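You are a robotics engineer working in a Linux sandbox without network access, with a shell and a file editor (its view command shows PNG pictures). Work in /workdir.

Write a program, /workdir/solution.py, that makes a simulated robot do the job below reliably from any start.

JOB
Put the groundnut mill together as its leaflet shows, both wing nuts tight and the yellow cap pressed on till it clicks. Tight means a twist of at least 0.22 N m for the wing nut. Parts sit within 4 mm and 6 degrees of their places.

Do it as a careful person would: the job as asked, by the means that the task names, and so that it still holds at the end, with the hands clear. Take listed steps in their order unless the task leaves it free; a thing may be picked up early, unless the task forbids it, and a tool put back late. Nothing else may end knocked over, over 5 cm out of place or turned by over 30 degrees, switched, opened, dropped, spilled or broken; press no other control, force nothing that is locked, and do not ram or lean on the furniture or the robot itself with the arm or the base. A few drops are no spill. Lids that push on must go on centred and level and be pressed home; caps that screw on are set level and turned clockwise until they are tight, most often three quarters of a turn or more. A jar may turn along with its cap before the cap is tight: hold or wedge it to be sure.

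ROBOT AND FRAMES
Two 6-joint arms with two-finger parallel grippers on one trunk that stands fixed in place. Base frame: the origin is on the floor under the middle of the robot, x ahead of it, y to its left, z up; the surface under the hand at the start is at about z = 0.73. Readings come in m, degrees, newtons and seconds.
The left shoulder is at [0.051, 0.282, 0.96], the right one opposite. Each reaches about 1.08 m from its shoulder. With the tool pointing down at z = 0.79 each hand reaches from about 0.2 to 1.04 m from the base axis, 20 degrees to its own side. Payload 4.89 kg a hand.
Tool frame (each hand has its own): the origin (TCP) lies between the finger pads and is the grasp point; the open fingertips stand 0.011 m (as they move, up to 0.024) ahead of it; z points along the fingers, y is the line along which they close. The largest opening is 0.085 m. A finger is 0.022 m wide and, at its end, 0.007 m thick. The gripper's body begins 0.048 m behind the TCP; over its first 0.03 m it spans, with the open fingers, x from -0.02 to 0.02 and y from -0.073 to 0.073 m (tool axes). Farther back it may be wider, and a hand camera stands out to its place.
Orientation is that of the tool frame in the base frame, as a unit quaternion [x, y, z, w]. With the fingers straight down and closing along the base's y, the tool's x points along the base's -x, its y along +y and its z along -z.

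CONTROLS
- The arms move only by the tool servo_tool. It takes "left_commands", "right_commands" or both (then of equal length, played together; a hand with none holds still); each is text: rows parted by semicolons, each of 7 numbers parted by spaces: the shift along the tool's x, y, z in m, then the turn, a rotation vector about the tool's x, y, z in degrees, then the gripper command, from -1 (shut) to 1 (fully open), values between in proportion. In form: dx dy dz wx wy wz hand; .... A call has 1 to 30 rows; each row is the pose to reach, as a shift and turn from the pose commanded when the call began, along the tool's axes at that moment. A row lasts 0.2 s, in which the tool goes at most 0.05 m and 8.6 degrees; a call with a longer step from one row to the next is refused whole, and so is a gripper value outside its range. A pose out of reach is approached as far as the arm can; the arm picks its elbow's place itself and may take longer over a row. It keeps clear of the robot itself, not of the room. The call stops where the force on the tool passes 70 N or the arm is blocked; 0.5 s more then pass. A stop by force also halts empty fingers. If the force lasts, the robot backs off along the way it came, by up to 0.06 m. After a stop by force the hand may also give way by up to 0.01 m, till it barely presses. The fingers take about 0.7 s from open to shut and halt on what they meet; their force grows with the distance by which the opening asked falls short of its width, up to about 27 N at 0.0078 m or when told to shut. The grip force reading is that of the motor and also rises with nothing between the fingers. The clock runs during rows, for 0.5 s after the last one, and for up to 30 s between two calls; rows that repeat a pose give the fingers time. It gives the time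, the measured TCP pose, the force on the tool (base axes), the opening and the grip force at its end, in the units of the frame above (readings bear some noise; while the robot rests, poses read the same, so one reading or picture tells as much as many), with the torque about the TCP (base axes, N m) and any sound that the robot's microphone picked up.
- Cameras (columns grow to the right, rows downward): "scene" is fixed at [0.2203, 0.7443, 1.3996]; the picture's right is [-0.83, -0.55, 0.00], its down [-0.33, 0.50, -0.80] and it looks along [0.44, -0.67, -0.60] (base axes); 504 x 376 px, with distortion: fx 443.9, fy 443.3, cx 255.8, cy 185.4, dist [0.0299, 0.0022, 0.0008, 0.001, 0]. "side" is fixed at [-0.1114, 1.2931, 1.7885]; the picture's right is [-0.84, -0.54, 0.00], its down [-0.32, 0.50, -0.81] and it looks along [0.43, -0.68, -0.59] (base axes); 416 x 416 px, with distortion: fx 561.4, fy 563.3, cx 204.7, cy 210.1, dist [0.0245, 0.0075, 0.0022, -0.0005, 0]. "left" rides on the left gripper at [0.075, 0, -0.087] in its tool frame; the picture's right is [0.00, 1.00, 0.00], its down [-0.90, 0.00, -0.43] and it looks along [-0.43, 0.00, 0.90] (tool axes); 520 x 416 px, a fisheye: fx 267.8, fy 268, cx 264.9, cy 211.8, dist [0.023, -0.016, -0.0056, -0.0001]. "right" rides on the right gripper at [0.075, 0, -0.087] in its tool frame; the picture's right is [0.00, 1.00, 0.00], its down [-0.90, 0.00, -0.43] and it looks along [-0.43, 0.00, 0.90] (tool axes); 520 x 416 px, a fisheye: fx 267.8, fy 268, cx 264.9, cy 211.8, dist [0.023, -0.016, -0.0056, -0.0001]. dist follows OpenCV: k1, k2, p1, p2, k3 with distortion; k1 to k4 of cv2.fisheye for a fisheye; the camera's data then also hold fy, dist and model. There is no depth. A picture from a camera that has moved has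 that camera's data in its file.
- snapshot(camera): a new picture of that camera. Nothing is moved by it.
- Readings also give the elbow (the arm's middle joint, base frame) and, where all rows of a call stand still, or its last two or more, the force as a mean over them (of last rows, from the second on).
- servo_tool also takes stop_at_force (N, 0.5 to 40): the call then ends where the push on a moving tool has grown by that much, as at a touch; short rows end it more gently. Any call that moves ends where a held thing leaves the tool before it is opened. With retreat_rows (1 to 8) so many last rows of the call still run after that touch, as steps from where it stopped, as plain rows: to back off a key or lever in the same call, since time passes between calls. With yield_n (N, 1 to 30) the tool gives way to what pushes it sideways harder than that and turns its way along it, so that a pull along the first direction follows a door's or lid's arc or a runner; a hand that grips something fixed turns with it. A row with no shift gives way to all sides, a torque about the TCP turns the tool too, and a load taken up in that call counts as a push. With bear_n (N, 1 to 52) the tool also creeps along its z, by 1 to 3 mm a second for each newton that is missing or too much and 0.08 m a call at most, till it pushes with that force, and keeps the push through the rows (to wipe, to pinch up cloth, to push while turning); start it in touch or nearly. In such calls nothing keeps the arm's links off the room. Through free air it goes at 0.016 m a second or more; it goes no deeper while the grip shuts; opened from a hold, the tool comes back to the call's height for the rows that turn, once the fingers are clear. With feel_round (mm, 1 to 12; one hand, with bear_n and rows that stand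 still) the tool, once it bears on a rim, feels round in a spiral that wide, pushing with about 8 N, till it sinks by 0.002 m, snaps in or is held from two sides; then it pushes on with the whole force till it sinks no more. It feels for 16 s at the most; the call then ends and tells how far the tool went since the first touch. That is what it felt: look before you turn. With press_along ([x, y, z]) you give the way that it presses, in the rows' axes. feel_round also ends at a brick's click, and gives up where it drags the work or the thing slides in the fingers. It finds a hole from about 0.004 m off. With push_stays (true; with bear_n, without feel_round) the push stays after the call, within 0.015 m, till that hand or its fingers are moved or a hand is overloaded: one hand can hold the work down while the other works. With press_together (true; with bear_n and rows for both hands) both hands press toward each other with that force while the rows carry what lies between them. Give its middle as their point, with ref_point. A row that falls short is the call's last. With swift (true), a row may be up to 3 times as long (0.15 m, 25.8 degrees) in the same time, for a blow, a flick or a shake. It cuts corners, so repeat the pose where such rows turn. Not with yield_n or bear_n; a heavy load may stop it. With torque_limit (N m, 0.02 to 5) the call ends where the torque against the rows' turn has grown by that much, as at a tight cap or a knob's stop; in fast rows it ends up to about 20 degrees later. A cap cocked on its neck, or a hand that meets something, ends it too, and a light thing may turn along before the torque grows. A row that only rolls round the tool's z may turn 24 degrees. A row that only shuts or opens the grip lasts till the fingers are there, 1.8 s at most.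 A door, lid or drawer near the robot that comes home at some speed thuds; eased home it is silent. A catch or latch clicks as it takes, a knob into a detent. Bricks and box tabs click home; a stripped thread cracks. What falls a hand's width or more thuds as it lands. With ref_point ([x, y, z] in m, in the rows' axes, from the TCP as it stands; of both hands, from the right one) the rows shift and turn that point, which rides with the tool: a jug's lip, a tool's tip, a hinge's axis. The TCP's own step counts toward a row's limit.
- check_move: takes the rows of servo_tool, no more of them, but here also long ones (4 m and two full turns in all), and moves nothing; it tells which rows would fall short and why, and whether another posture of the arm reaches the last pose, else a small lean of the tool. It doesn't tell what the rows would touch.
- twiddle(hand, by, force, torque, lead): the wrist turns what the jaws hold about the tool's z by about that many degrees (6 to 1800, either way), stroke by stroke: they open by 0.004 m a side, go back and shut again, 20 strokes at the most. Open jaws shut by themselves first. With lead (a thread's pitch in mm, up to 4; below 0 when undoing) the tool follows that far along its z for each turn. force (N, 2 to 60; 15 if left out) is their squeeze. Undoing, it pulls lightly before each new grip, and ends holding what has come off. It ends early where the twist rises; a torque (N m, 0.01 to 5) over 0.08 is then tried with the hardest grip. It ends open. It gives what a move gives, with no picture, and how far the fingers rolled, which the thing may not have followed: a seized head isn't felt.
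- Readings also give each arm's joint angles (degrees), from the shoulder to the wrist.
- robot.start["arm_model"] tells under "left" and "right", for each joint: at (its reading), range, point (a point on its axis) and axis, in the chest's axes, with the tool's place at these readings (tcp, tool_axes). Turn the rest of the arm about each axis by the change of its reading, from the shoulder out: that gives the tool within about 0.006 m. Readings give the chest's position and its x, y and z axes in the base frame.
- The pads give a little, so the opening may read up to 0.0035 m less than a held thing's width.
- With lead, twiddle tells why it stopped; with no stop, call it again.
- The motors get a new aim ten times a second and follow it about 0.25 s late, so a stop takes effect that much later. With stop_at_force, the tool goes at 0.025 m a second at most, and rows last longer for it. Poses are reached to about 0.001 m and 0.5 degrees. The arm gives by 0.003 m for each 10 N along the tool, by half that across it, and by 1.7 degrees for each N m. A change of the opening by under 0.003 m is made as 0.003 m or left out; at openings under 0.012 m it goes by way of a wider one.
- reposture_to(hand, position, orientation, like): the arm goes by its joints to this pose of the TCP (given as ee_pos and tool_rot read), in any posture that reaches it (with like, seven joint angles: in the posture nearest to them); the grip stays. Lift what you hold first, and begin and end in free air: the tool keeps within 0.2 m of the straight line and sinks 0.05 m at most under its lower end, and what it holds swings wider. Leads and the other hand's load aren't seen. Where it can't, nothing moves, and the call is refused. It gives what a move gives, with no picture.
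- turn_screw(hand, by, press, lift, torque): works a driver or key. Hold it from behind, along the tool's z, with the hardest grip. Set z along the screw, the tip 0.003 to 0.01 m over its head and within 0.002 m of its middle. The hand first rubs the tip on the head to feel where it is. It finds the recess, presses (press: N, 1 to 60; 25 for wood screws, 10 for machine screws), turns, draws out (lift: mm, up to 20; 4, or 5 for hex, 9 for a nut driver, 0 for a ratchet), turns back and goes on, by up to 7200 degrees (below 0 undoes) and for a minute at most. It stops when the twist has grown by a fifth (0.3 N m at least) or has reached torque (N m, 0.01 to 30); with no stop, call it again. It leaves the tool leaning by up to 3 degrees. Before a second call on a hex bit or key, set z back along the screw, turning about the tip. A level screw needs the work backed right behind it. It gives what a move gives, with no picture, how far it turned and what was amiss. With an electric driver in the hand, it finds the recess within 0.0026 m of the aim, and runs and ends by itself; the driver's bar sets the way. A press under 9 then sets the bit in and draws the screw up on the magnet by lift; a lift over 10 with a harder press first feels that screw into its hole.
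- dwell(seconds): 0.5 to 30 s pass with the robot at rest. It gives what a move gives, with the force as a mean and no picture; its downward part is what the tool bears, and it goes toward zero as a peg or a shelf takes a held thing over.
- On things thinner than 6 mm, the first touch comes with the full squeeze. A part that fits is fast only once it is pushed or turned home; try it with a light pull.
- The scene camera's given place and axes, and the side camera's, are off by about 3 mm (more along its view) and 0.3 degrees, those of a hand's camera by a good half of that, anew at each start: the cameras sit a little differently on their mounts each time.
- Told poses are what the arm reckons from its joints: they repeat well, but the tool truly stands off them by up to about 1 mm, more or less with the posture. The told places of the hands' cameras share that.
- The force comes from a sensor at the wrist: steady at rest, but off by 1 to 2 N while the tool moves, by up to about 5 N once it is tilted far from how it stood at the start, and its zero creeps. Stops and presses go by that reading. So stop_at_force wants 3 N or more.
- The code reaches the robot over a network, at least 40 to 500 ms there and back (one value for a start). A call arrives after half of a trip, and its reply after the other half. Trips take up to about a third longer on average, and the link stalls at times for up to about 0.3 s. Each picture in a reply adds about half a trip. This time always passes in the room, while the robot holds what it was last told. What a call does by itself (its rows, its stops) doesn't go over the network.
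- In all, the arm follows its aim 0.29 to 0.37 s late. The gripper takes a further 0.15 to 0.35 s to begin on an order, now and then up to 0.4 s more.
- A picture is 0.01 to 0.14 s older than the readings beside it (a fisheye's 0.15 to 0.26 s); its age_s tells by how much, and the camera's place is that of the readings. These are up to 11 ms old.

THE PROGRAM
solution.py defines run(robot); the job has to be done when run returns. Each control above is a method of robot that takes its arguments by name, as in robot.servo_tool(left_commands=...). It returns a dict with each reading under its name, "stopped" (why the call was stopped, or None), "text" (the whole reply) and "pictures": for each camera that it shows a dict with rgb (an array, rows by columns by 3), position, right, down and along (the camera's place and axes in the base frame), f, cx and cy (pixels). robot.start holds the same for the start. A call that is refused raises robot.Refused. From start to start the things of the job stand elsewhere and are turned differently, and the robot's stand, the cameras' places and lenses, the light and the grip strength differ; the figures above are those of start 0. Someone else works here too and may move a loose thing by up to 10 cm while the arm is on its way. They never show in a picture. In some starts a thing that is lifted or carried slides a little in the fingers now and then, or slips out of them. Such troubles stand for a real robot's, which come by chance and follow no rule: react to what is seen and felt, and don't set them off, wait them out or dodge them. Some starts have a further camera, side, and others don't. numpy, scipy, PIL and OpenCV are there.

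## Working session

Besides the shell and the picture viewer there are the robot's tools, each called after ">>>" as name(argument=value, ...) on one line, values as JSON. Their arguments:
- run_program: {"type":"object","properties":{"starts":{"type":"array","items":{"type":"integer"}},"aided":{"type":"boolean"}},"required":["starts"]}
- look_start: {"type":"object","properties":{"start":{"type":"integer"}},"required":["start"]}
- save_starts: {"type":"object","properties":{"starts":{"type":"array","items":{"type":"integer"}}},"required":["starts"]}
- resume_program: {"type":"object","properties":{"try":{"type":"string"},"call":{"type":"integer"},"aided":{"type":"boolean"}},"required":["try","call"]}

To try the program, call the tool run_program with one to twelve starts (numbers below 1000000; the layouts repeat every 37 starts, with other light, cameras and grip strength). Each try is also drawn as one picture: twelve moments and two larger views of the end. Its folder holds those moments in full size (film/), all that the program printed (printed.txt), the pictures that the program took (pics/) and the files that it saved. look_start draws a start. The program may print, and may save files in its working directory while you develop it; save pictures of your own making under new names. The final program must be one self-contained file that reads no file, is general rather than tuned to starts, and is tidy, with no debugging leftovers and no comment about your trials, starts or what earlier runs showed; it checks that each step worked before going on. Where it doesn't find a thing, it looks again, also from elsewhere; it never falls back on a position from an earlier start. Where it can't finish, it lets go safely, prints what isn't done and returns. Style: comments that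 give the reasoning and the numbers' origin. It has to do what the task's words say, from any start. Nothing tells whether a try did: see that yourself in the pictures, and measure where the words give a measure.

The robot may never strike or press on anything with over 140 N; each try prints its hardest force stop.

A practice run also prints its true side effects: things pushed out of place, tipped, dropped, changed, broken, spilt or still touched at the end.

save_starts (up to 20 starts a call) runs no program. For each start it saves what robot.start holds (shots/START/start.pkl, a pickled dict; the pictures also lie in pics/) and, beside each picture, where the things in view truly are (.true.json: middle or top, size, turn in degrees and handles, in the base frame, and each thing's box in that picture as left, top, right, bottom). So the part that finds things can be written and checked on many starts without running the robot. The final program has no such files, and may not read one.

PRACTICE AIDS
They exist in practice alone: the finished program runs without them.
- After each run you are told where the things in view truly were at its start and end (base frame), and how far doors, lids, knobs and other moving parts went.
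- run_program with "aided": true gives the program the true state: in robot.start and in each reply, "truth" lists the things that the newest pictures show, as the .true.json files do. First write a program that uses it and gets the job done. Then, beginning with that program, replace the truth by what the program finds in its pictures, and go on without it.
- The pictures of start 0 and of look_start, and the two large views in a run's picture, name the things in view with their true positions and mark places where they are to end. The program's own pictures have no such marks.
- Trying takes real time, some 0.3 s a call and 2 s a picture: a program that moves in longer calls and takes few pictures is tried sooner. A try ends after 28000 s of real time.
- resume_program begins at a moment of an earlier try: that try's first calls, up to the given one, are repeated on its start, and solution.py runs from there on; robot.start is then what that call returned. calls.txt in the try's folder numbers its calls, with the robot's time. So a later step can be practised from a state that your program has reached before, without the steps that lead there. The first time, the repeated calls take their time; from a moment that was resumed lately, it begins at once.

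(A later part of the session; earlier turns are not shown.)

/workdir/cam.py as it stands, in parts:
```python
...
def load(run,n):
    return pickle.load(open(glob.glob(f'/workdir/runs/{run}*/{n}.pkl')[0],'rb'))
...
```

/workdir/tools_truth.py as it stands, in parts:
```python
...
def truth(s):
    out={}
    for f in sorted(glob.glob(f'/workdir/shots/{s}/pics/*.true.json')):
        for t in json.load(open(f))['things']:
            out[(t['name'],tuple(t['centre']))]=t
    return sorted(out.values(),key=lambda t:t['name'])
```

```bash
cd /workdir && cat src/d_view.py src/e_find.py
```

```text
# --------------------------------------------------------------------------------------- pictures

class Part:
    """A shape at a pose."""

    def __init__(self, kind, pose):
        self.kind, self.pose = kind, pose

    @property
    def middle(self):
        return apply(self.pose, (self.kind.low + self.kind.high) / 2)

    @property
    def skin(self):
        return apply(self.pose, self.kind.skin)

    def distance(self, points):
        return self.kind.distance(apply(inverse(self.pose), points))

    def hides(self, points, eye):
        back = inverse(self.pose)
        return self.kind.hides(apply(back, points), apply(back, eye))


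def camera_pose(picture):
    T = shift(*picture['position'])
    u, _, v = np.linalg.svd(np.column_stack([picture[k] for k in ('right', 'down', 'along')]))
    T[:3, :3] = u @ v
    return T


def sample(image, pixels):
    """The image's values at pixels (an array of rows by columns by 2); 0 outside it."""
    return cv2.remap(image, pixels.astype(np.float32), None, cv2.INTER_LINEAR)


COLOURS = ('red', 'blue', 'yellow', 'dark', 'steel')


class View:
    """A picture from a hand camera."""

    def __init__(self, picture, arm):
        self.arm, self.told = arm, camera_pose(picture)
        self.focal, self.centre = np.array([picture['f'], picture['fy']]), np.array([picture['cx'], picture['cy']])
        self.bend = np.r_[picture['dist'][3::-1], 1]
        self.tool = self.told @ inverse(arm.mount)
        self.hand = Part(gripper(arm.opening), self.tool)
        self.rgb = cv2.GaussianBlur(picture['rgb'].astype(np.float32), (0, 0), 0.6)

    @property
    def pose(self):
        return self.told @ self.arm.mount_error

    @property
    def eye(self):
        return self.pose[:3, 3]

    def project(self, points):
        p = apply(inverse(self.pose), points)
        r = length(p[..., :2]) + 1e-12
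        angle = np.minimum(np.arctan2(r, p[..., 2]), 1.4)
        return self.centre + self.focal * p[..., :2] * (angle * np.polyval(self.bend, angle ** 2) / r)[..., None]

    def shows(self, pixels):
        """The fisheye's picture is a circle of about 1.04 rad, cut by the sensor's sides."""
        size = np.array(self.rgb.shape[1::-1])
        return (length((pixels - self.centre) / self.focal) < 1.0) & np.all((pixels > 4) & (pixels < size - 5), axis=-1)

    def unscreened(self):
        """1 at the pixels that show the room, 0 at the fingers and outside the lens's circle."""
        rows, columns = self.rgb.shape[:2]
        pixels = np.stack(np.meshgrid(np.arange(2, columns, 4), np.arange(2, rows, 4)), -1)
        angles = (pixels - self.centre) / self.focal
        rays = np.dstack([angles * np.sinc(length(angles) / np.pi)[..., None], np.cos(length(angles))])
        screened = self.hand.hides(apply(self.pose, 0.25 * rays.reshape(-1, 3)), self.eye).reshape(rays.shape[:2])
        free = ndimage.binary_erosion(~screened, iterations=2, border_value=1) & self.shows(pixels)
        return cv2.resize(free.astype(np.float32), (columns, rows), interpolation=cv2.INTER_NEAREST)

    def colours(self):
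        """How well each pixel matches each of COLOURS (0 to 1), and last whether it shows the room.

        Light and colour cast change, so colours are taken relative to the table's wood in the same picture.
        """
        table = self.project(grid((0.58, -0.1, TABLE), (0.92, 0.45, TABLE), 0.006)[:, :, 0])
        seen = sample(self.unscreened, table) > 0.5
        if seen.sum() > 300:
            self.arm.wood = np.median(sample(self.rgb, table)[seen], axis=0)
        r, g, b = np.moveaxis(np.log((self.rgb + 8) / (self.arm.wood + 8)), -1, 0)
        light, cool = (r + g + b) / 3, b - r

        def ramp(value, zero, one):
            return np.clip((value - zero) / (one - zero), 0, 1)

        # Each ramp spans the gap between the wood, with its shadows, and the parts of that colour.
        blue = ramp(cool, 0.7, 1.0)
        match = {'red': ramp(r - g, 0.2, 0.4), 'blue': blue,
                 'yellow': ramp(g - b - np.maximum(r - g, 0) / 2, 0.12, 0.3),
                 'dark': ramp(cool - 0.6 * light, 0.25, 0.5) * ramp(light, 0.15, -0.1) * (1 - blue),
                 'steel': ramp(cool, 0.12, 0.28) * ramp(light, -0.7, -0.4) * (1 - blue)}
        return np.dstack([match[c] for c in COLOURS] + [np.ones_like(r)]).astype(np.float32) * self.unscreened[..., None]


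STEP = 0.5  # px between the samples across an edge
CLEAR_EDGE = 8.0  # grey levels per px: well over wood grain and noise, well under a part's outline


class Edges:
    """A part's visible edges in some views, with how sharply each picture changes across them."""

    def __init__(self, part, views, others=(), reach=3.0):
        self.offsets = np.arange(-reach, reach + STEP / 2, STEP)
        found = [self.read(part, view, others) for view in views]
        self.view_of = np.repeat(np.arange(len(views)), [len(f[0]) for f in found])
        self.points, self.slopes, self.profiles = map(np.vstack, zip(*found))

    def read(self, part, view, others):
        eye = apply(inverse(part.pose), view.eye)
        local, directions = part.kind.edges(eye)
        points, directions = apply(part.pose, local), directions @ part.pose[:3, :3].T
        pixels = view.project(points)
        along = view.project(points + 1e-4 * directions) - pixels
        k = np.flatnonzero(view.shows(pixels) & (length(along) * length(points - view.eye) > 1e-4 * 0.3 * view.focal[0]))
        for screen in (view.hand, part, *others):
            k = k[~screen.hides(points[k], view.eye)]
        if not len(k):
            return np.empty((0, 3)), np.empty((0, 3)), np.empty((0, len(self.offsets)))
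        points, pixels, along = points[k], pixels[k], unit(along[k])
        across = along[:, ::-1] * (1, -1)
        slopes = np.stack([((view.project(points + 1e-4 * e) - pixels) * across).sum(1) / 1e-4 for e in np.eye(3)], 1)
        line = pixels[:, None] + self.offsets[:, None] * across[:, None]

        def change(way):
            return length(sample(view.rgb, line + 0.7 * way[:, None]) - sample(view.rgb, line - 0.7 * way[:, None])) / 2.4

        # An edge that runs another way than the model's changes the picture along the model's edge, too.
        return points, slopes, np.maximum(change(across) - 0.7 * change(along), 0)

    def motion(self, frame):
        """px that each edge moves across itself per metre and radian of a step in the given frame."""
        axes = frame[:3, :3]
        return np.hstack([self.slopes @ axes, np.cross(self.points - frame[:3, 3], self.slopes) @ axes])

    def peaks(self):
        """For each edge the offset (px) of the nearest sharp change in the picture, and its weight (0 to 1)."""
        p = self.profiles
        before, at, after = p[:, :-2], p[:, 1:-1], p[:, 2:]
        weight = at ** 2 / (at ** 2 + CLEAR_EDGE ** 2) * ((at > before) & (at >= after))
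        k = np.argmax(weight * np.exp(-self.offsets[1:-1] ** 2 / 4), axis=1)
        before, at, after, weight = (a[np.arange(len(k)), k] for a in (before, at, after, weight))
        return self.offsets[1:-1][k] + STEP * (after - before) / np.maximum(4 * at - 2 * before - 2 * after, 1e-6) * (weight > 0), weight

    def support(self):
        """The share of the edges that the pictures show where the model has them."""
        offset, weight = self.peaks()
        return (weight * np.exp(-offset ** 2 / 2)).sum() / (len(weight) + 8)


def solve(motion, offset, weight):
    """Robust least squares for a step, in units of its expected size."""
    step = np.zeros(motion.shape[1])
    for tolerance in (2.0, 1.2, 0.8, 0.6):
        w = weight / (1 + ((motion @ step - offset) / tolerance) ** 2) ** 2
        step = np.linalg.solve(motion.T @ (w[:, None] * motion) + np.eye(len(step)), motion.T @ (w * offset))
    return step


def search(edges, motion):
    """The step that puts most edges on sharp changes: random steps, drawn ever closer round the best."""
    random = np.random.default_rng(0)
    every = slice(None, None, 1 + len(motion) // 500)
    motion, profiles = motion[every], edges.profiles[every]
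    profiles = profiles ** 2 / (profiles ** 2 + (1.5 * CLEAR_EDGE) ** 2)
    mean, spread = np.zeros(motion.shape[1]), np.eye(motion.shape[1])
    for blur in (1.5, 1.0, 0.6, 0.4):
        smooth = ndimage.gaussian_filter1d(profiles, blur / STEP, axis=1)
        steps = np.vstack([mean, random.multivariate_normal(mean, spread, 700)])
        k = np.clip(np.rint((steps @ motion.T - edges.offsets[0]) / STEP).astype(int), 0, len(edges.offsets) - 1)
        merit = smooth[np.arange(len(motion)), k].mean(1) - 0.002 * (steps ** 2).sum(1)
        best = steps[np.argsort(-merit)[:40]]
        mean, spread = best[:5].mean(0), np.cov(best.T) + 1e-4 * np.eye(len(mean))
    return mean


def fit(part, views, play, others=(), frame=None, wide=True):
    """Moves the part to where the views show its edges, and returns their support.

    play is the expected size of the shifts along, and the turns about, the axes of frame
    (level axes at the part's middle, if none is given).
    """
    frame = shift(*part.middle) if frame is None else frame
    play = np.r_[play[:3], np.radians(play[3:])]
    free = np.flatnonzero(play)
    for stage in ('search', 'refine', 'refine')[not wide:]:
        edges = Edges(part, views, others, 12.0 if stage == 'search' else 3.0)
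        if len(edges.points) < 12:
            return 0.0
        motion = (edges.motion(frame) * play)[:, free]
        step = np.zeros(6)
        step[free] = search(edges, motion) if stage == 'search' else solve(motion, *edges.peaks())
        moved = nudge(frame, step * play)
        part.pose, frame = moved @ inverse(frame) @ part.pose, moved
    return Edges(part, views, others).support()


def calibrate(parts, views):
    """Corrects the cameras' mounts so that views from all sides agree on where the upright parts stand."""
    arms = list(dict.fromkeys(view.arm for view in views))
    mount_play = np.r_[[0.002] * 3, np.radians([0.2] * 3)]
    part_play = np.r_[0.003, 0.003, 0, 0, 0, np.radians(2)]
    for _ in range(3):
        rows = []
        for i, part in enumerate(parts):
            edges = Edges(part, views, [p for p in parts if p is not part])
            motion = np.zeros((len(edges.points), len(arms) + len(parts), 6))
            motion[:, len(arms) + i] = edges.motion(part.pose) * part_play
            for k, view in enumerate(views):
                mine = edges.view_of == k
                motion[mine, arms.index(view.arm)] = -edges.motion(view.pose)[mine] * mount_play
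            rows.append((motion.reshape(len(motion), -1), *edges.peaks()))
        steps = solve(*map(np.concatenate, zip(*rows))).reshape(-1, 6)
        for arm, step in zip(arms, steps):
            arm.mount_error = nudge(arm.mount_error, step * mount_play)
        for part, step in zip(parts, steps[len(arms):]):
            part.pose = nudge(part.pose, step * part_play)


# ---------------------------------------------------------------------------------- finding parts

CELL = 0.003
AREA = grid((0.38, -0.40, TABLE), (1.13, 0.66, TABLE), CELL)[:, :, 0]  # all that the two hands can reach of the table
LEVELS = np.arange(0.004, 0.085, 0.007)
BOARD = 0.012  # the top of the plate, the bridge and the spindle's holder, on which a part may stand


def colour_volume(views):
    """For each level and cell over the table, the share of the views that show each colour there."""
    total = np.zeros((len(LEVELS), *AREA.shape[:2], len(COLOURS) + 1), np.float32)
    for view in views:
        for level, z in zip(total, LEVELS):
            level += sample(view.colours, view.project(AREA + z * UP))
    return total[..., :-1] / np.maximum(total[..., -1:], 2)


def rested(kind, turned, floor=TABLE):
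    """The pose with the given turn at which a kind rests on a floor, its middle over the origin."""
    T = turned @ shift(*-(kind.low + kind.high) / 2)
    return shift(z=floor - apply(T, kind.rim_points)[:, 2].min()) @ T


@functools.cache
def templates(kind, rest):
    """For each turn of one way to rest: the pose, and per level +weights inside the shape, -weights round it."""
    standing = abs(kind.rests[rest][2, 2]) > 0.99
    span = kind.period * (kind.period > 60) if standing else 360
    out = []
    for yaw in np.arange(0, max(span, 1), 10 if length(kind.high - kind.low) > 0.1 else 20):
        pose = rested(kind, turn(UP, yaw) @ kind.rests[rest], TABLE + BOARD * (kind is SPINDLE and standing))
        shape = Part(kind if rest else kind.coloured, pose)
        half = CELL * np.ceil(abs(apply(pose, kind.rim_points)[:, :2]).max(0) / CELL + 4.5) + 1e-6
        plan = grid(np.r_[-half, TABLE], np.r_[half, TABLE], CELL)[:, :, 0]
        inside = {k: ndimage.binary_fill_holes(shape.distance(plan + z * UP) < 0.0012) for k, z in enumerate(LEVELS)}
        inside = {k: s for k, s in inside.items() if s.any()}
        rings = {k: ndimage.binary_dilation(s, iterations=3) & ~ndimage.binary_dilation(s) for k, s in inside.items()}
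        sizes = [sum(map(np.sum, masks.values())) for masks in (inside, rings)]
        out.append((pose, {k: inside[k] / sizes[0] - rings[k] / sizes[1] for k in inside}))
    return out


def candidates(kind, rest, volume, count):
    """The places at which the kind's colour fills its shape best and lacks most round it."""
    volume = np.ascontiguousarray(volume[..., COLOURS.index(kind.colour)])
    poses, weights = zip(*templates(kind, rest))
    merits = np.array([sum(cv2.filter2D(volume[k], -1, w) for k, w in levels.items()) for levels in weights])
    merit = merits.max(0)
    peaks = np.argwhere((merit == ndimage.maximum_filter(merit, 11)) & (merit > 0.12))
    peaks = sorted(map(tuple, peaks), key=lambda cell: -merit[cell])[:count]
    return [(merit[cell], Part(kind, shift(*AREA[cell][:2]) @ poses[merits[:, cell[0], cell[1]].argmax()])) for cell in peaks]


def best_views(part, views, count):
    """The nearest views that show the part's middle."""
    seen = [v for v in views if sample(v.unscreened, v.project(part.middle[None, None]))[0, 0] > 0.5]
    return sorted(seen, key=lambda v: length(v.eye - part.middle))[:count]


def rest_frame(part):
    """Level axes at the part's middle, x along its axis if it lies."""
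    return shift(*part.middle) @ turn(UP, heading(part.pose[:3, 2]))


def is_standing(part):
    return abs(part.pose[2, 2]) > 0.97


def rest_play(part, size):
    """How a resting part may be off: a standing one stays plumb, a lying one may lean on something."""
    degrees = 1200 * size * min(2, 0.1 / length(part.kind.high - part.kind.low))
    if is_standing(part):
        return size, size, 0, 0, 0, degrees * (part.kind.period > 0)
    return size, size, size, 0, degrees, degrees


def colour_share(part, views, others=()):
    """The share of the part's body that has its colour in the views, where no other part explains that colour."""
    body = part.kind.skin
    if part.pose[2, 2] > 0.97:
        body = body[part.kind.coloured.distance(body) < 0.001]
    body = apply(part.pose, body[::1 + len(body) // 200])
    match = seen = 0
    for view in views:
        colours = sample(view.colours, view.project(body[None]))[0]
        behind = view.eye + (body - view.eye) * ((view.eye[2] - TABLE) / (view.eye[2] - body[:, 2]))[:, None]
        own = np.ones(len(body), bool)
        for other in others:
            if other.kind.colour == part.kind.colour:
                own &= ~other.hides(behind, view.eye)
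        match, seen = match + colours[own, COLOURS.index(part.kind.colour)].sum(), seen + colours[:, -1].sum()
    return match / (seen + 1)


def neighbours(part, others, within=0.25):
    return [p for p in others if p is not part and length((p.middle - part.middle)[:2]) < within]


def fit_resting(part, views, others):
    """Fits a part to far views; a standing spacer may stand on the table or on a board."""
    floors = (0, BOARD) if part.kind is SPACER and is_standing(part) else (0,)
    tries = [Part(part.kind, shift(z=z) @ part.pose) for z in floors]
    support, part.pose = max(((fit(p, views, rest_play(p, 0.003), others), p.pose) for p in tries), key=lambda f: f[0])
    return support


def find_parts(kinds, views, known, surfaces, fallen):
    """The best match in the views for each of the kinds; those that nothing matches are left out.

    Only spacers, and kinds that are known to have fallen, are also sought lying. A match with some
    surface above it is a piece of something taller (the leaflet's pictures, the neighbours' rods).
    """
    volume, found = colour_volume(views), []
    plan = cKDTree(surfaces[:, :2])
    for kind in dict.fromkeys(kinds):
        matches, wanted = [], kinds.count(kind)
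        for rest in range(len(kind.rests) if kind is SPACER or kind in fallen else 1):
            for merit, part in candidates(kind, rest, volume, 6 + 2 * wanted):
                above = surfaces[plan.query_ball_point(part.middle[:2], 0.02), 2] > part.skin[:, 2].max() + 0.025
                near, others = best_views(part, views, 4), neighbours(part, known + found, 0.15)
                if above.sum() < 6 and len(near) >= 2 and colour_share(part, near, others) > 0.1:
                    support = fit_resting(part, near, others)
                    matches.append((support + 0.4 * merit - 0.1 * (rest > 0), part, near))
        for _ in range(wanted):
            scores = [score * min(1, 0.1 + 1.5 * colour_share(part, near, known + found)) for score, part, near in matches]
            if scores and max(scores) > 0.25:
                found.append(matches.pop(np.argmax(scores))[1])
                found[-1].score = max(scores), sorted(scores)[-2] if len(scores) > 1 else 0
    return found
```

```bash
cd /workdir && cat src/f_stereo.py dev.py t_det.py; cat lib1.py
```

```text
def stereo_points(near, far):
    """Points on the surfaces that two views show, the second taken a little further along x.

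    Both are mapped onto the table's plane, where a thing's height turns into a shift along x.
    """
    pixel = 0.0015
    plane = grid(near.eye * (1, 1, 0) + (-0.3, -0.5, TABLE), near.eye * (1, 1, 0) + (0.65, 0.5, TABLE), pixel)[:, :, 0].swapaxes(0, 1)
    images, masks = zip(*[(sample(v.rgb, p).astype(np.uint8), sample(v.unscreened, p) > 0.99)
                          for v in (near, far) for p in [v.project(plane)]])
    matcher = cv2.StereoSGBM_create(-24, 96, 5, P1=400, P2=2400, disp12MaxDiff=1, uniquenessRatio=15,
                                    speckleWindowSize=60, speckleRange=1)
    pad = ((0, 0), (72, 24), (0, 0))
    disparity = matcher.compute(*[np.pad(image, pad) for image in images])[:, 72:-24] / 16
    # Only where the picture changes along x is the shift measured rather than guessed.
    contrast = length(cv2.Sobel(images[0], cv2.CV_32F, 1, 0)) / 14
    rows, columns = np.nonzero(masks[0] & (disparity > 0.5) & (contrast > 3))
    seen = masks[1][rows, np.maximum(columns - disparity[rows, columns].astype(int), 0)]
    rows, columns = rows[seen], columns[seen]
    base = length(far.eye - near.eye)
    return near.eye + (plane[rows, columns] - near.eye) * (base / (base + pixel * disparity[rows, columns]))[:, None]


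def map_surfaces(views):
    """Points, one per 6 mm cell, of all that rises from the table and that two pairs of views agree on."""
    clouds = [stereo_points(near, far) for near, far in zip(views[::2], views[1::2])]
    clouds = [c[c[:, 2] > TABLE + 0.015] for c in clouds]
    clouds = [c[np.unique(c // 0.003, axis=0, return_index=True)[1]] for c in clouds]
    points = np.vstack(clouds)
    votes = sum(cKDTree(c).query(points, k=[3], distance_upper_bound=0.006)[0][:, 0] < 1 for c in clouds)
    points = points[votes >= 2]
    return points[np.unique(points // 0.006, axis=0, return_index=True)[1]]
import sys,pickle,glob,time,json
def source(upto='z'):
    return '\n'.join(open(f).read() for f in sorted(glob.glob('/workdir/src/*.py')) if f.split('/')[-1][0]<=upto)
exec(compile(source(),'solution','exec'))
from cam import save,tile,load
np.set_printoptions(precision=4,suppress=True,linewidth=200)
KINDS={'mill base':BASE,'paste pan':PAN,'spindle bush':BUSH,'mill spindle':SPINDLE,'grinding burr':BURR,'feed worm':WORM,'post spacer':SPACER,'grinding plate':PLATE,'mill hopper':HOPPER,'mill bridge':BRIDGE,'wing nut':NUT,'mill crank':CRANK,'spindle cap':CAP}
def true_pose(t):
    k=KINDS[t['name']]; mid=(k.low+k.high)/2
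    T=shift(*t['centre'])@turn(UP,t['yaw'])
    if t['tilt']>5: return T@turn(Y,t['tilt'])@shift(*-mid)
    T=T@shift(*-mid); T[2,3]=t['foot_top_z'][0]
    return T
def all_truth(ds):
    out={}
    for d in ds:
        for t in d['truth'] or []:
            if t['name'] in KINDS: out[(t['name'],tuple(t['centre']))]=t
    return list(out.values())
class FakeArm:
    def __init__(s,name):
        s.name=name; s.wood=np.array([165,125,108.]); s.opening=0.085; s.mount_error=np.eye(4)
        s.mount=np.eye(4); a=unit(np.array([-0.4305,0,0.9026])); s.mount[:3,:3]=np.c_[Y,np.cross(a,Y),a]; s.mount[:3,3]=[0.075,0,-0.0877]
def survey_data(start,run='023'):
    ds=[load(f'{run}_start{start}/'[:-1]+'','s%02d'%k) if 0 else pickle.load(open(f'/workdir/runs/{run}_start{start}/s%02d.pkl'%k,'rb')) for k in range(16)]
    arms=[FakeArm('left'),FakeArm('right')]
    return [View(d['pic'],arms[k//8]) for k,d in enumerate(ds)],all_truth(ds),arms
STARTS=[1,2,3,5,6,8,15,16,18,25,29,36]
def draw(parts,view,focus=None,size=400,gamma=1,others=()):
    pts=[]
    for p in parts:
        e=Edges(p,[view],others); 
        if len(e.points): pts.append(view.project(e.points))
    if not pts: return np.zeros((size,size,3),np.uint8)
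    uv=np.vstack(pts); c=(uv.min(0)+uv.max(0))/2; half=max((uv.max(0)-uv.min(0)).max()/2+6,12)
    s=size/(2*half); M=np.array([[s,0,size/2-s*c[0]],[0,s,size/2-s*c[1]]])
    im=cv2.warpAffine(view.rgb,M,(size,size),flags=cv2.INTER_CUBIC); im=(255*(im.clip(0,255)/255)**gamma).astype(np.uint8)
    for u in uv@M[:,:2].T+M[:,2]: cv2.circle(im,tuple(np.round(u).astype(int)),1,(0,255,0),-1)
    return np.ascontiguousarray(im[::-1,::-1])
exec(open('/workdir/dev.py').read())
import collections
R=collections.defaultdict(list); ims=[]
ORDER=[BASE,PLATE,BRIDGE,PAN,HOPPER,BURR,CRANK,WORM,SPINDLE,BUSH,CAP,NUT,NUT]+[SPACER]*4
for s in STARTS:
    views,TR,arms=survey_data(s); t0=time.time()
    S=map_surfaces(views); views=views[::2]
    first=find_parts([BASE,PLATE,BRIDGE,HOPPER,BURR],views,[],S,())
    for _ in range(2): calibrate(first,views)
    parts=first+find_parts([k for k in ORDER if k not in [p.kind for p in first]],views,first,S,())
    msg=''
    for t in TR:
        c=[p for p in parts if p.kind is KINDS[t['name']]]
        p=min(c,key=lambda p:length(p.middle-t['centre'])) if c else None
        if p is None or length(p.middle-t['centre'])>0.003 or t['tilt']>5: msg+=' | %s %s tilt %s: %s'%(t['name'],t['centre'],t['tilt'],p and (p.middle.round(3),round(lean(p.pose))))
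    for p in parts: R[p.kind.name].append(p.score)
    print(s,'%.1f'%(time.time()-t0),len(parts),msg)
    sp=[p for p in parts if p.kind is SPINDLE][0]
    hs=[Part(HOLDER,shift(*sp.pose[:2,3],TABLE)@turn(UP,y)) for y in range(0,90,10)]
    near=best_views(hs[0],views,4)
    sup,h=max(((fit(h,near,(0,0,0,0,0,4),parts),h) for h in hs),key=lambda x:x[0])
    ims.append(draw([h,sp],near[0],size=300))
for k,v in R.items(): v=np.array(v); print(k,'min %.2f'%v[:,0].min(),'runner-up max %.2f'%(v[3::4] if k=='spacer' else v[1::2] if k=='wing nut' else v)[:,1].max(),end='; ')
save('a',tile(ims,6))
import numpy as np, cv2, pickle
from scipy.spatial.transform import Rotation as Rot
np.set_printoptions(precision=4,suppress=True,linewidth=200)
DOWN = Rot.from_quat([0,1,0,0]); UP=np.array([0,0,1.])
CAM=np.array([0.075,0,-0.087]); ALONG=np.array([-0.43,0,0.903])
def down(yaw=0, pitch=0):
    return Rot.from_euler('z',yaw,degrees=True)*Rot.from_euler('y',-pitch,degrees=True)*DOWN
def tip(w): return 0.0107+np.sqrt(0.0575**2-(w/2-0.0057)**2)-0.044
def G(w): return float(np.clip(w/0.0425-1,-1,1))
class Arm:
    def __init__(s, robot, side):
        s.robot=robot; s.side=side; s.take(robot.start); s.sync()
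        s.g=-1 if robot.start[side+'_finger_force']>5 else G(s.w)
    def sync(s): s.pc=s.p.copy(); s.Rc=s.R
    def take(s, r):
        s.r=r
        s.p=np.array(r[s.side+'_ee_pos']); s.R=Rot.from_quat(r[s.side+'_tool_rot'])
        s.f=np.array(r[s.side+'_force']); s.w=r[s.side+'_grip_width']; s.m=np.array(r[s.side+'_moment'])
        return r
    def send(s,poses,**kw):
        rows=[list(s.Rc.inv().apply(p-s.pc))+list((s.Rc.inv()*R).as_rotvec(degrees=True))+[g] for p,R,g in poses]
        txt='; '.join(' '.join('%.5f'%v for v in r) for r in rows)
        r=s.take(s.robot.servo_tool(**{s.side+'_commands':txt},**kw))
        s.pc,s.Rc=np.array(poses[-1][0],float),poses[-1][1]
        if r['stopped'] and 'as much as was asked' not in r['stopped'] and 'torque' not in r['stopped'] and 'bear_n' not in kw:
            s.log('ABORT'); raise SystemExit
        if 'bear_n' in kw or 'yield_n' in kw: s.pc=s.p.copy()
        elif r['stopped']: s.pc[2]=s.p[2] if 'stop_at_force' in kw else s.pc[2]
        if np.linalg.norm(s.pc-s.p)>0.006 or (s.Rc.inv()*s.R).magnitude()>0.03: s.sync()
        return r
    def move(s,p=None,R=None,g=None,step=0.04,hold=0,**kw):
        p=s.pc.copy() if p is None else np.array(p,float); R=s.Rc if R is None else R
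        if g is not None: s.g=g
        w=(s.Rc.inv()*R).as_rotvec()
        n=max(1,int(np.ceil(max(np.linalg.norm(p-s.pc)/step,np.degrees(np.linalg.norm(w))/8))))
        poses=[(s.pc+(p-s.pc)*k/n,s.Rc*Rot.from_rotvec(w*k/n),s.g) for k in range(1,n+1)]
        poses+=[poses[-1]]*hold
        for i in range(0,len(poses),30):
            r=s.send(poses[i:i+30],**kw)
            if r['stopped']: break
        return r
    def fine(s,p,R=None):
        p=np.array(p,float); R=s.Rc if R is None else R
        back=np.array([0,0.0015,0.003]); c=p.copy()
        for k in range(3):
            s.send([(c+back,R,s.g)]*2+[(c,R,s.g)]*2)
            e=p-s.p
            if np.hypot(*e[:2])<0.0002: break
            c=c+e
    def over(s,p,R,z=1.02,g=None):
        if s.pc[2]<z: s.move([s.pc[0],s.pc[1],z])
        s.move([p[0],p[1],max(z,p[2])],R,g=g); s.move(p)
    def log(s,tag):
        r=s.r; extra=[l for l in r['text'].split('\n') if not l.startswith(('left_','right_','chest','time_s','left joints','right joints','stops so far'))]; extra=[e.replace("the force on the tool changed by as much as was asked; the commanded pose now lies on the row's line, as far along as the tool got","F") for e in extra]
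        print(tag,'t',r['time_s'],'p',s.p,'F',s.f,'M',s.m,'w',s.w,r[s.side+'_finger_force'],extra)
    def snap(s,name=None):
        r=s.robot.snapshot(camera=s.side)
        pic=r['pictures'][s.side]; s.truth=r.get('truth')
        if name:
            pickle.dump({'pic':pic,'p':s.p,'q':s.R.as_quat(),'w':s.w,'truth':r.get('truth')},open(name+'.pkl','wb'))
        return pic
    def tell(s,name):
        for t in s.truth or []:
            if name in t['name'] and np.hypot(t['centre'][0]-.756,t['centre'][1]-.148)<.1: print('    true',t['name'],t['centre'],t['yaw'],t['tilt'],t['foot_top_z'])
def aim(target,dist,R):
    return np.array(target)-R.apply(ALONG)*dist-R.apply(CAM)
def pick(A,xy,ztip,w,yaw,margin=0.012,pitch=0,z=1.02):
    R=down(yaw,pitch); p=np.array([xy[0],xy[1],ztip])-R.apply([0,0,tip(w)])
    A.over(p+0.04*UP,R,g=G(w+margin),z=z); A.fine(p+0.04*UP)
    A.move(A.pc-0.04*UP,stop_at_force=5,step=0.005); A.log(' down')
    A.move(g=-1,hold=4); A.log(' grip')
    return A.p-np.array([xy[0],xy[1],0.73])
def insert(A,p,depth,R,z=1.02,name='x',feel=4,lim=0.012):
    """p: TCP pose at first possible touch"""
    p=np.array(p)
    A.over(p+0.004*UP,R,z=z); A.fine(p+0.004*UP); A.snap(name+'_hover')
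    r=A.move(A.pc-(depth+0.004)*UP,stop_at_force=4,step=0.003); A.log(' lower %.4f'%(p[2]-A.p[2]))
    if r['stopped'] and p[2]-A.p[2]<min(lim,depth-0.004) and feel:
        r=A.move(hold=3,bear_n=8,feel_round=feel,press_along=list(A.Rc.inv().apply(-UP))); A.log(' feel %.4f'%(p[2]-A.p[2]))
        r=A.move([A.pc[0],A.pc[1],p[2]-depth],stop_at_force=4,step=0.003); A.log(' lower %.4f'%(p[2]-A.p[2]))
def where(A,name,near,yaw=0,z=0.9):
    xy=np.array(near,float)
    for k in range(3):
        A.over([xy[0],xy[1],z],down(yaw)); A.snap()
        c=[t for t in A.truth if name in t['name']]
        t=min(c,key=lambda t:np.linalg.norm(np.array(t['centre'][:2])-xy))
        d=np.linalg.norm(np.array(t['centre'][:2])-xy); xy=np.array(t['centre'][:2])
        if d<0.01: break
    return xy,t['yaw']
def release(A,w,name,up=0.1):
    A.move(g=G(w),hold=4); A.log(' open'); A.move(A.pc+up*UP); A.snap(name+'_done'); A.tell(name)
def fetch(A,name,near,ztip,w,yawf,margin=0.012,pitch=0,off=(0,0),hover=0.035):
    xy=np.array(near,float); yaw=0; seen=False
    A.snap()
    for k in range(4):
        c=[t for t in A.truth if name in t['name']]
        if c:
            t=min(c,key=lambda t:np.linalg.norm(np.array(t['centre'][:2])-xy))
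            d=np.linalg.norm(np.array(t['centre'][:2])-xy); xy=np.array(t['centre'][:2]); yaw=t['yaw']
            if d<0.002 and k and seen: break
            seen=True
        gy=yawf(yaw) if callable(yawf) else yawf
        R=down(gy,pitch); o=down(gy).apply([off[0],off[1],0])
        p=np.array([xy[0],xy[1],ztip])+o-R.apply([0,0,tip(w)])
        A.over(p+hover*UP,R,g=G(w+margin),z=1.03); A.fine(p+hover*UP); A.snap(name.replace(' ','')+'_pre')
    A.move(A.pc-hover*UP,stop_at_force=5,step=0.005); A.log(' down')
    A.move(g=-1,hold=4); A.log(' grip')
    return A.p-np.array([xy[0],xy[1],0.73]),gy,yaw

def wrap(a,m): return (a+m/2)%m-m/2
```

```bash
cd /workdir && cat exp4.py exp5.py exp6.py cam.py; ls runs
```

```text
def run(robot):
    L=Arm(robot,'left'); Rr=Arm(robot,'right')
    B=np.array([0.7557,0.148,0.73]); U=np.array([np.cos(np.radians(91)),np.sin(np.radians(91)),0])
    yaw=lambda: np.degrees(np.arctan2(*(L.R.apply([0,1,0])[[0,1]]*[-1,1])))
    for k in range(22):
        if abs(L.m[2])>0.40: break
        L.send([(L.pc,L.Rc*Rot.from_euler('z',3,degrees=True),-1)]*3); print(f'inch yaw {yaw():.1f}',L.m,L.w,L.r['left_finger_force'],[l for l in L.r['text'].split('\n') if 'heard' in l])
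    L.snap('nut_form'); L.tell('nut'); L.tell('base')
    L.move(g=G(0.04),hold=3); L.move(L.pc+0.1*UP); L.move([0.6,0.1,1.03],down(0))
    L.over([0.55,-0.09,0.9],down(0)); L.snap(); t=[t for t in L.truth if 'crank' in t['name']][0]
    d=np.array([np.cos(np.radians(t['yaw'])),np.sin(np.radians(t['yaw']))])
    hub=np.array(t['centre'][:2])-0.042*d
    h=pick(L,hub,0.739,0.026,t['yaw']-90); L.move(L.pc+0.1*UP); L.snap('crank_held')
    L.over([0.7,0.148,1.03],down(0)); L.snap(); L.tell('crank')
    sy=[t for t in L.truth if t['name']=='mill spindle'][0]['yaw']
    insert(L,B+h+[0,0,0.223],0.04,down(wrap(sy-90,60)),name='crank',z=1.03,lim=0.025); release(L,0.036,'crank')
    # second nut by twiddle, by its wing tips
    L.over([0.8,0.05,1.03],down(0))
    R=down(-84+90,0)
    h=pick(L,[0.908,0.077],0.738,0.040,6,z=1.0); L.move(L.pc+0.05*UP); L.snap('nut2_held')
    insert(L,B+h-0.068*U+[0,0,0.187],0.02,down(90),name='nut2',z=1.03,feel=0)
    for k in range(3):
        r=L.take(robot.twiddle(hand='left',by=720,force=20,torque=0.3,lead=1.3)); L.sync(); L.log('twiddle'); L.snap(f'tw{k}'); L.tell('nut')
    L.move(L.pc+0.08*UP,g=G(0.05))
def run(robot):
    L=Arm(robot,'left'); Rr=Arm(robot,'right')
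    B=np.array([0.7557,0.148,0.73])
    pick(L,B[:2],0.748,0.04,45,z=1.0)
    for d in ([0,0.02,0],[0,0.02,0],[0.01,0.02,0]):
        L.move(L.pc+d,step=0.005); L.log('slide'); L.snap(); L.tell('base')
    for a in (34,19,4):
        L.move(L.pc,down(a)); L.log('turn'); L.snap(); L.tell('base')
    L.move(L.pc+[0,0,0.006],step=0.002); L.log('lift'); L.snap(); L.tell('base')
    L.move(L.pc+[0,0,0.006],step=0.002); L.log('lift'); L.snap(); L.tell('base')
    L.move(L.pc-[0,0,0.012],step=0.002,stop_at_force=20)
    L.move(g=G(0.06),hold=3); L.move(L.pc+0.25*UP)
def run(robot):
    L=Arm(robot,'left'); Rr=Arm(robot,'right')
    Z=1.05
    Rr.move([0.45,-0.5,1.08])
    k=0
    for A,st,park in ((L,[(0.58,0.42,0,0),(0.78,0.42,0,15),(0.78,0.16,-80,0),(0.58,0.20,80,0)],[0.45,0.5,1.08]),
                 (Rr,[(0.58,-0.15,0,0),(0.78,-0.15,0,15),(0.72,0.02,80,0),(0.56,-0.05,-80,0)],[0.45,-0.5,1.08])):
        for x,y,yaw,pitch in st:
            for dx in (0,0.04):
                A.move([x+dx,y,Z],down(yaw,pitch),hold=1); A.snap('s%02d'%k); k+=1
        A.move(park,down(0))
import numpy as np, cv2, pickle, glob
def project(pic,P):
    P=np.asarray(P,float); d=P-pic['position']
    x=d@pic['right']; y=d@pic['down']; z=d@pic['along']
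    k=pic['dist']
    if pic['model']=='fisheye':
        r=np.hypot(x,y)+1e-12; t=np.arctan2(r,z); t2=t*t
        s=t*(1+t2*(k[0]+t2*(k[1]+t2*(k[2]+t2*k[3]))))/r
        return np.stack([pic['cx']+pic['f']*x*s,pic['cy']+pic['fy']*y*s],-1)
    x=x/z;y=y/z;r2=x*x+y*y;s=1+k[0]*r2+k[1]*r2*r2+k[4]*r2**3
    return np.stack([pic['cx']+pic['f']*(x*s+2*k[2]*x*y+k[3]*(r2+2*x*x)),pic['cy']+pic['fy']*(y*s+k[2]*(r2+2*y*y)+2*k[3]*x*y)],-1)
def ray(pic,uv):
    uv=np.asarray(uv,float);k=pic['dist']
    x=(uv[...,0]-pic['cx'])/pic['f'];y=(uv[...,1]-pic['cy'])/pic['fy']
    rd=np.hypot(x,y)+1e-12;t=rd.copy()
    for _ in range(10):
        t2=t*t;t=rd/(1+t2*(k[0]+t2*(k[1]+t2*(k[2]+t2*k[3]))))
    s=np.sin(t)/rd
    return (x*s)[...,None]*pic['right']+(y*s)[...,None]*pic['down']+np.cos(t)[...,None]*pic['along']
def hit(pic,uv,z):
    d=ray(pic,uv);return pic['position']+d*((z-pic['position'][2])/d[...,2])[...,None]
def plane(pic,o,a,b,half,res):
    """image of plane through o; columns along a, rows along b"""
    hx,hy=(half,half) if np.isscalar(half) else half
    u=np.arange(-hx,hx+res/2,res);v=np.arange(-hy,hy+res/2,res)
    P=np.asarray(o)+u[None,:,None]*np.asarray(a,float)+v[:,None,None]*np.asarray(b,float)
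    uv=project(pic,P).astype(np.float32)
    return cv2.remap(pic['rgb'],uv[...,0],uv[...,1],cv2.INTER_CUBIC)
def load(run,n):
    return pickle.load(open(glob.glob(f'/workdir/runs/{run}*/{n}.pkl')[0],'rb'))
def tri(obs):
    A=np.zeros((3,3));b=np.zeros(3)
    for pic,uv in obs:
        d=ray(pic,np.array(uv,float));M=np.eye(3)-np.outer(d,d);A+=M;b+=M@pic['position']
    return np.linalg.solve(A,b)
def save(n,im): cv2.imwrite(f'/workdir/v/{n}.png',np.ascontiguousarray(im[...,::-1]) if im.ndim==3 else im)
def grid(im,res,step=0.005,label=None):
    im=np.ascontiguousarray(im).copy();h,w=im.shape[:2]
    n=int(w*res/2/step)
    for k in range(-n,n+1):
        x=int(round((w-1)/2+k*step/res));cv2.line(im,(x,0),(x,10 if k%2 else 18),(0,255,0),1);cv2.line(im,(x,h-1),(x,h-10),(0,255,0),1)
    n=int(h*res/2/step)
    for k in range(-n,n+1):
        y=int(round((h-1)/2+k*step/res));cv2.line(im,(0,y),(10 if k%2 else 18,y),(0,255,0),1)
    cv2.drawMarker(im,(w//2,h//2),(0,255,0),cv2.MARKER_CROSS,10,1)
    if label: cv2.putText(im,label,(22,36),0,0.6,(255,255,0),2)
    return im
def tile(ims,n):
    h=max(i.shape[0] for i in ims);w=max(i.shape[1] for i in ims)
    ims=[np.pad(i if i.ndim==3 else np.dstack([i]*3),((0,h-i.shape[0]),(0,w-i.shape[1]),(0,0))) for i in ims]
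    while len(ims)%n: ims.append(np.zeros_like(ims[0]))
    return np.vstack([np.hstack(ims[i:i+n]) for i in range(0,len(ims),n)])
003_start0
004_start0
005_start0
006_start0
007_start0
008_start0
009_start0
010_start0
011_start0
012_start0
013_start0
014_start111
014_start37
014_start74
015_start111
016_start111
017_start111
018_start111
019_start111
020_start111
021_start111
022_start111
023_start1
023_start15
023_start16
023_start18
023_start2
023_start25
023_start29
023_start3
023_start36
023_start5
023_start6
023_start8
```

View /workdir/start0/pics/000_scene.png

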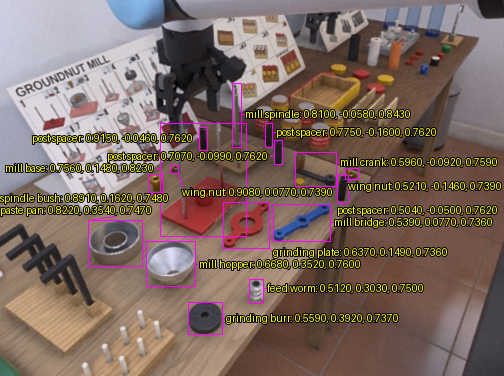

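View /workdir/v/a.png

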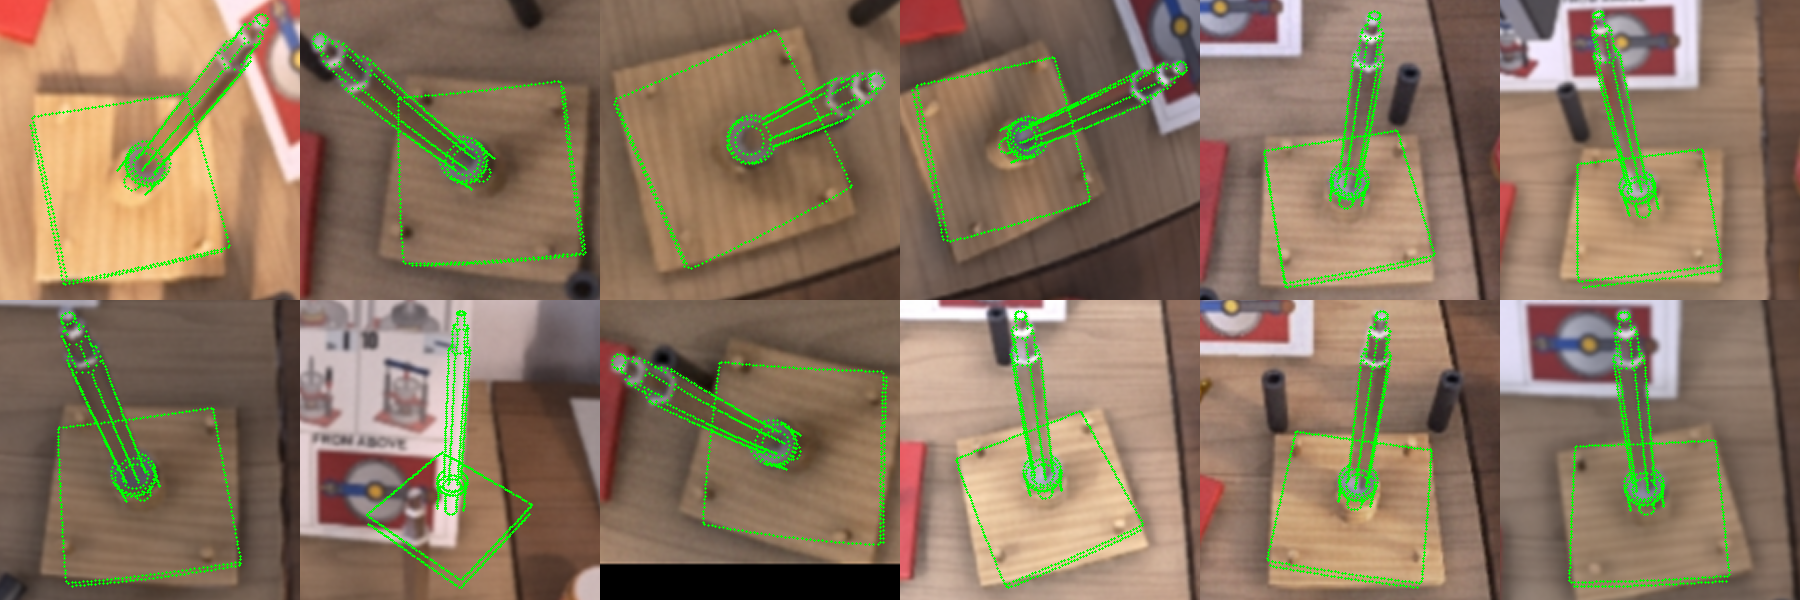

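```bash
cd /workdir && cat tools_truth.py; cat > t_lay.py <<'E'
import numpy as np,pickle
from tools_truth import truth
np.set_printoptions(precision=3,suppress=True,linewidth=200)
S=np.array([[0.06,0.42],[0.06,-0.42]])
d=lambda p: np.linalg.norm(S-np.array(p)[:2],axis=1).min()
for s in range(37):
    T=truth(s); T=list(T.values()) if isinstance(T,dict) else T
    b=[t for t in T if t['name']=='mill base']
    msg=''
    if b:
        b=b[0]; u=np.array([np.cos(np.radians(b['yaw'])),np.sin(np.radians(b['yaw']))]); c=np.array(b['centre'][:2])
        msg='base %s yaw %d d %.3f posts %.3f %.3f'%(c,b['yaw'],d(c),d(c+0.068*u),d(c-0.068*u))
    print(s,msg,[(t['name'].split()[-1],round(float(d(t['centre'])),2)) for t in T if d(t['centre'])>0.905])
st=pickle.load(open('shots/5/start.pkl','rb'))
for k,v in st['arm_model']['left'].items(): print(k,v)
print(st['chest position'])
E
python3 t_lay.py; grep -h -i "thud" runs/0{07,08,09,10,11,12,13,14,15,16}*/printed.txt | cut -c1-160 | head -20
```

```text
import json,glob,pickle
def truth(s):
    out={}
    for f in sorted(glob.glob(f'/workdir/shots/{s}/pics/*.true.json')):
        for t in json.load(open(f))['things']:
            out[(t['name'],tuple(t['centre']))]=t
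    return sorted(out.values(),key=lambda t:t['name'])
0 base [0.756 0.148] yaw -89 d 0.747 posts 0.776 0.724 [('spacer', 0.93), ('nut', 0.91)]
1 base [0.799 0.258] yaw 59 d 0.757 posts 0.781 0.738 [('spacer', 0.91)]
2 base [0.699 0.171] yaw -87 d 0.686 posts 0.716 0.661 []
3 base [0.768 0.185] yaw -93 d 0.746 posts 0.767 0.731 [('spacer', 0.94)]
4 base [0.798 0.169] yaw -93 d 0.780 posts 0.801 0.764 [('worm', 0.92), ('spacer', 0.92), ('nut', 0.93)]
5 base [0.811 0.141] yaw -90 d 0.801 posts 0.827 0.780 [('spacer', 0.91)]
6 base [0.855 0.003] yaw -95 d 0.898 posts 0.865 0.874 [('nut', 0.95)]
7 base [0.865 0.075] yaw -90 d 0.876 posts 0.905 0.851 [('spacer', 1.0), ('spacer', 0.94), ('bush', 0.94), ('nut', 0.99)]
8 base [0.865 0.125] yaw -90 d 0.857 posts 0.883 0.836 [('spindle', 0.91), ('pan', 0.91), ('spacer', 1.01), ('nut', 0.95)]
9 base [0.81  0.109] yaw -98 d 0.812 posts 0.832 0.798 []
10 base [0.711 0.075] yaw 87 d 0.737 posts 0.711 0.768 []
11 base [0.802 0.08 ] yaw -89 d 0.816 posts 0.848 0.789 [('crank', 0.92)]
12 base [0.729 0.144] yaw -80 d 0.724 posts 0.762 0.690 []
13 base [0.835 0.137] yaw 9 d 0.825 posts 0.885 0.766 []
14 base [0.835 0.013] yaw -86 d 0.875 posts 0.861 0.842 [('nut', 0.96)]
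15 base [0.765 0.125] yaw -90 d 0.764 posts 0.793 0.741 [('nut', 0.91)]
16 base [0.848 0.042] yaw -82 d 0.874 posts 0.890 0.838 []
17 base [0.765 0.225] yaw -90 d 0.731 posts 0.752 0.716 []
18 base [0.715 0.175] yaw -90 d 0.699 posts 0.726 0.678 []
19 base [0.758 0.133] yaw -97 d 0.755 posts 0.775 0.740 []
20 base [0.855 0.052] yaw -97 d 0.876 posts 0.885 0.858 [('spacer', 1.03)]
21 base [0.804 0.101] yaw -94 d 0.810 posts 0.834 0.790 [('pan', 0.95), ('spacer', 0.97), ('bush', 0.94)]
22 base [0.758 0.067] yaw 89 d 0.782 posts 0.755 0.813 []
23 base [0.807 0.18 ] yaw -90 d 0.785 posts 0.808 0.767 [('spacer', 0.95), ('spacer', 0.92)]
24 base [0.742 0.065] yaw -86 d 0.769 posts 0.804 0.736 []
25 base [0.817 0.064] yaw -87 d 0.837 posts 0.867 0.807 [('spacer', 0.98), ('spacer', 0.98), ('nut', 0.92)]
26 base [0.847 0.09 ] yaw -87 d 0.853 posts 0.885 0.826 [('bush', 0.95), ('nut', 0.98)]
27 base [0.769 0.192] yaw -87 d 0.745 posts 0.772 0.723 [('spacer', 0.94)]
28 base [0.745 0.154] yaw -153 d 0.735 posts 0.691 0.782 []
29 base [0.84  0.019] yaw 72 d 0.877 posts 0.869 0.846 [('spacer', 0.92), ('nut', 0.97)]
30 base [0.733 0.231] yaw -90 d 0.699 posts 0.720 0.684 []
31 base [0.75  0.153] yaw -88 d 0.740 posts 0.769 0.716 []
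32 base [0.713 0.064] yaw -92 d 0.744 posts 0.772 0.716 []
33 base [0.878 0.117] yaw -90 d 0.872 posts 0.898 0.851 [('spacer', 0.95), ('nut', 0.96)]
34 base [0.86  0.148] yaw -6 d 0.845 posts 0.911 0.779 [('spacer', 0.97), ('nut', 1.02)]
35 base [0.827 0.158] yaw 123 d 0.811 posts 0.758 0.865 [('spacer', 0.95), ('spacer', 0.91)]
36 base [0.769 0.066] yaw -83 d 0.792 posts 0.830 0.757 []
at [-4.99, 9.72, 0.0, 87.25, 97.0, 89.98, -4.98]
range [[-170.0, 170.0], [-95.0, 112.0], [0.0, 0.0], [2.0, 164.0], [-66.0, 273.0], [-170.0, 170.0], [-175.0, 175.0]]
point [[0.06, 0.42, 0.0], [0.072, 0.2825, 0.0], [0.072, 0.2825, 0.0], [0.1321, 0.4193, 0.4189], [0.5197, 0.4531, 0.3713], [0.5308, 0.3266, 0.3713], [0.6305, 0.3353, 0.2713]]
axis [[0.0, 0.0, -1.0], [-0.087, 0.9962, 0.0], [0.0, 0.0, 0.0], [-0.087, 0.9962, 0.0], [0.087, -0.9962, 0.0], [0.9962, 0.087, 0.0005], [-0.0005, 0.0003, 1.0]]
slides [False, False, False, False, False, False, False]
tcp [0.6305, 0.3352, 0.1293]
tool_axes [[-1.0, -0.0003, -0.0005], [-0.0003, 1.0, -0.0003], [0.0005, -0.0003, -1.0]]
[-0.0001, -0.0001, 0.96]
across t 21.1 p [0.7559 0.1484 1.0199] F [-0.2  0.5 -0.5] M [-0.06 -0.02 -0.01] w 0.0281 2.1 ['heard: thud', 'stopped in row 6 (left hand): the held thing left 
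 open t 163.2 p [0.7563 0.1477 0.8905] F [ 0.4  0.1 -0.9] M [-0.02  0.06  0.  ] w 0.0706 0.0 ['heard: thud']
 open t 279.6 p [0.7568 0.0803 0.9683] F [-0.1 -0.1 -0.4] M [ 0.02 -0.01  0.01] w 0.0299 0.1 ['heard: thud']
ABORT t 46.9 p [0.8916 0.1615 0.9876] F [ 0.   0.1 -0.3] M [-0.02  0.   -0.01] w 0.0 20.0 ['heard: thud', 'stopped in row 7 (left hand): the held thing left the
 open t 140.3 p [0.7568 0.1474 0.9042] F [ 0.2 -0.5  0.7] M [0.08 0.03 0.01] w 0.0704 0.1 ['heard: thud']
 open t 133.5 p [0.7552 0.1473 0.9044] F [0.6 0.9 1.1] M [-0.13  0.08  0.02] w 0.0701 0.1 ['heard: thud']
```

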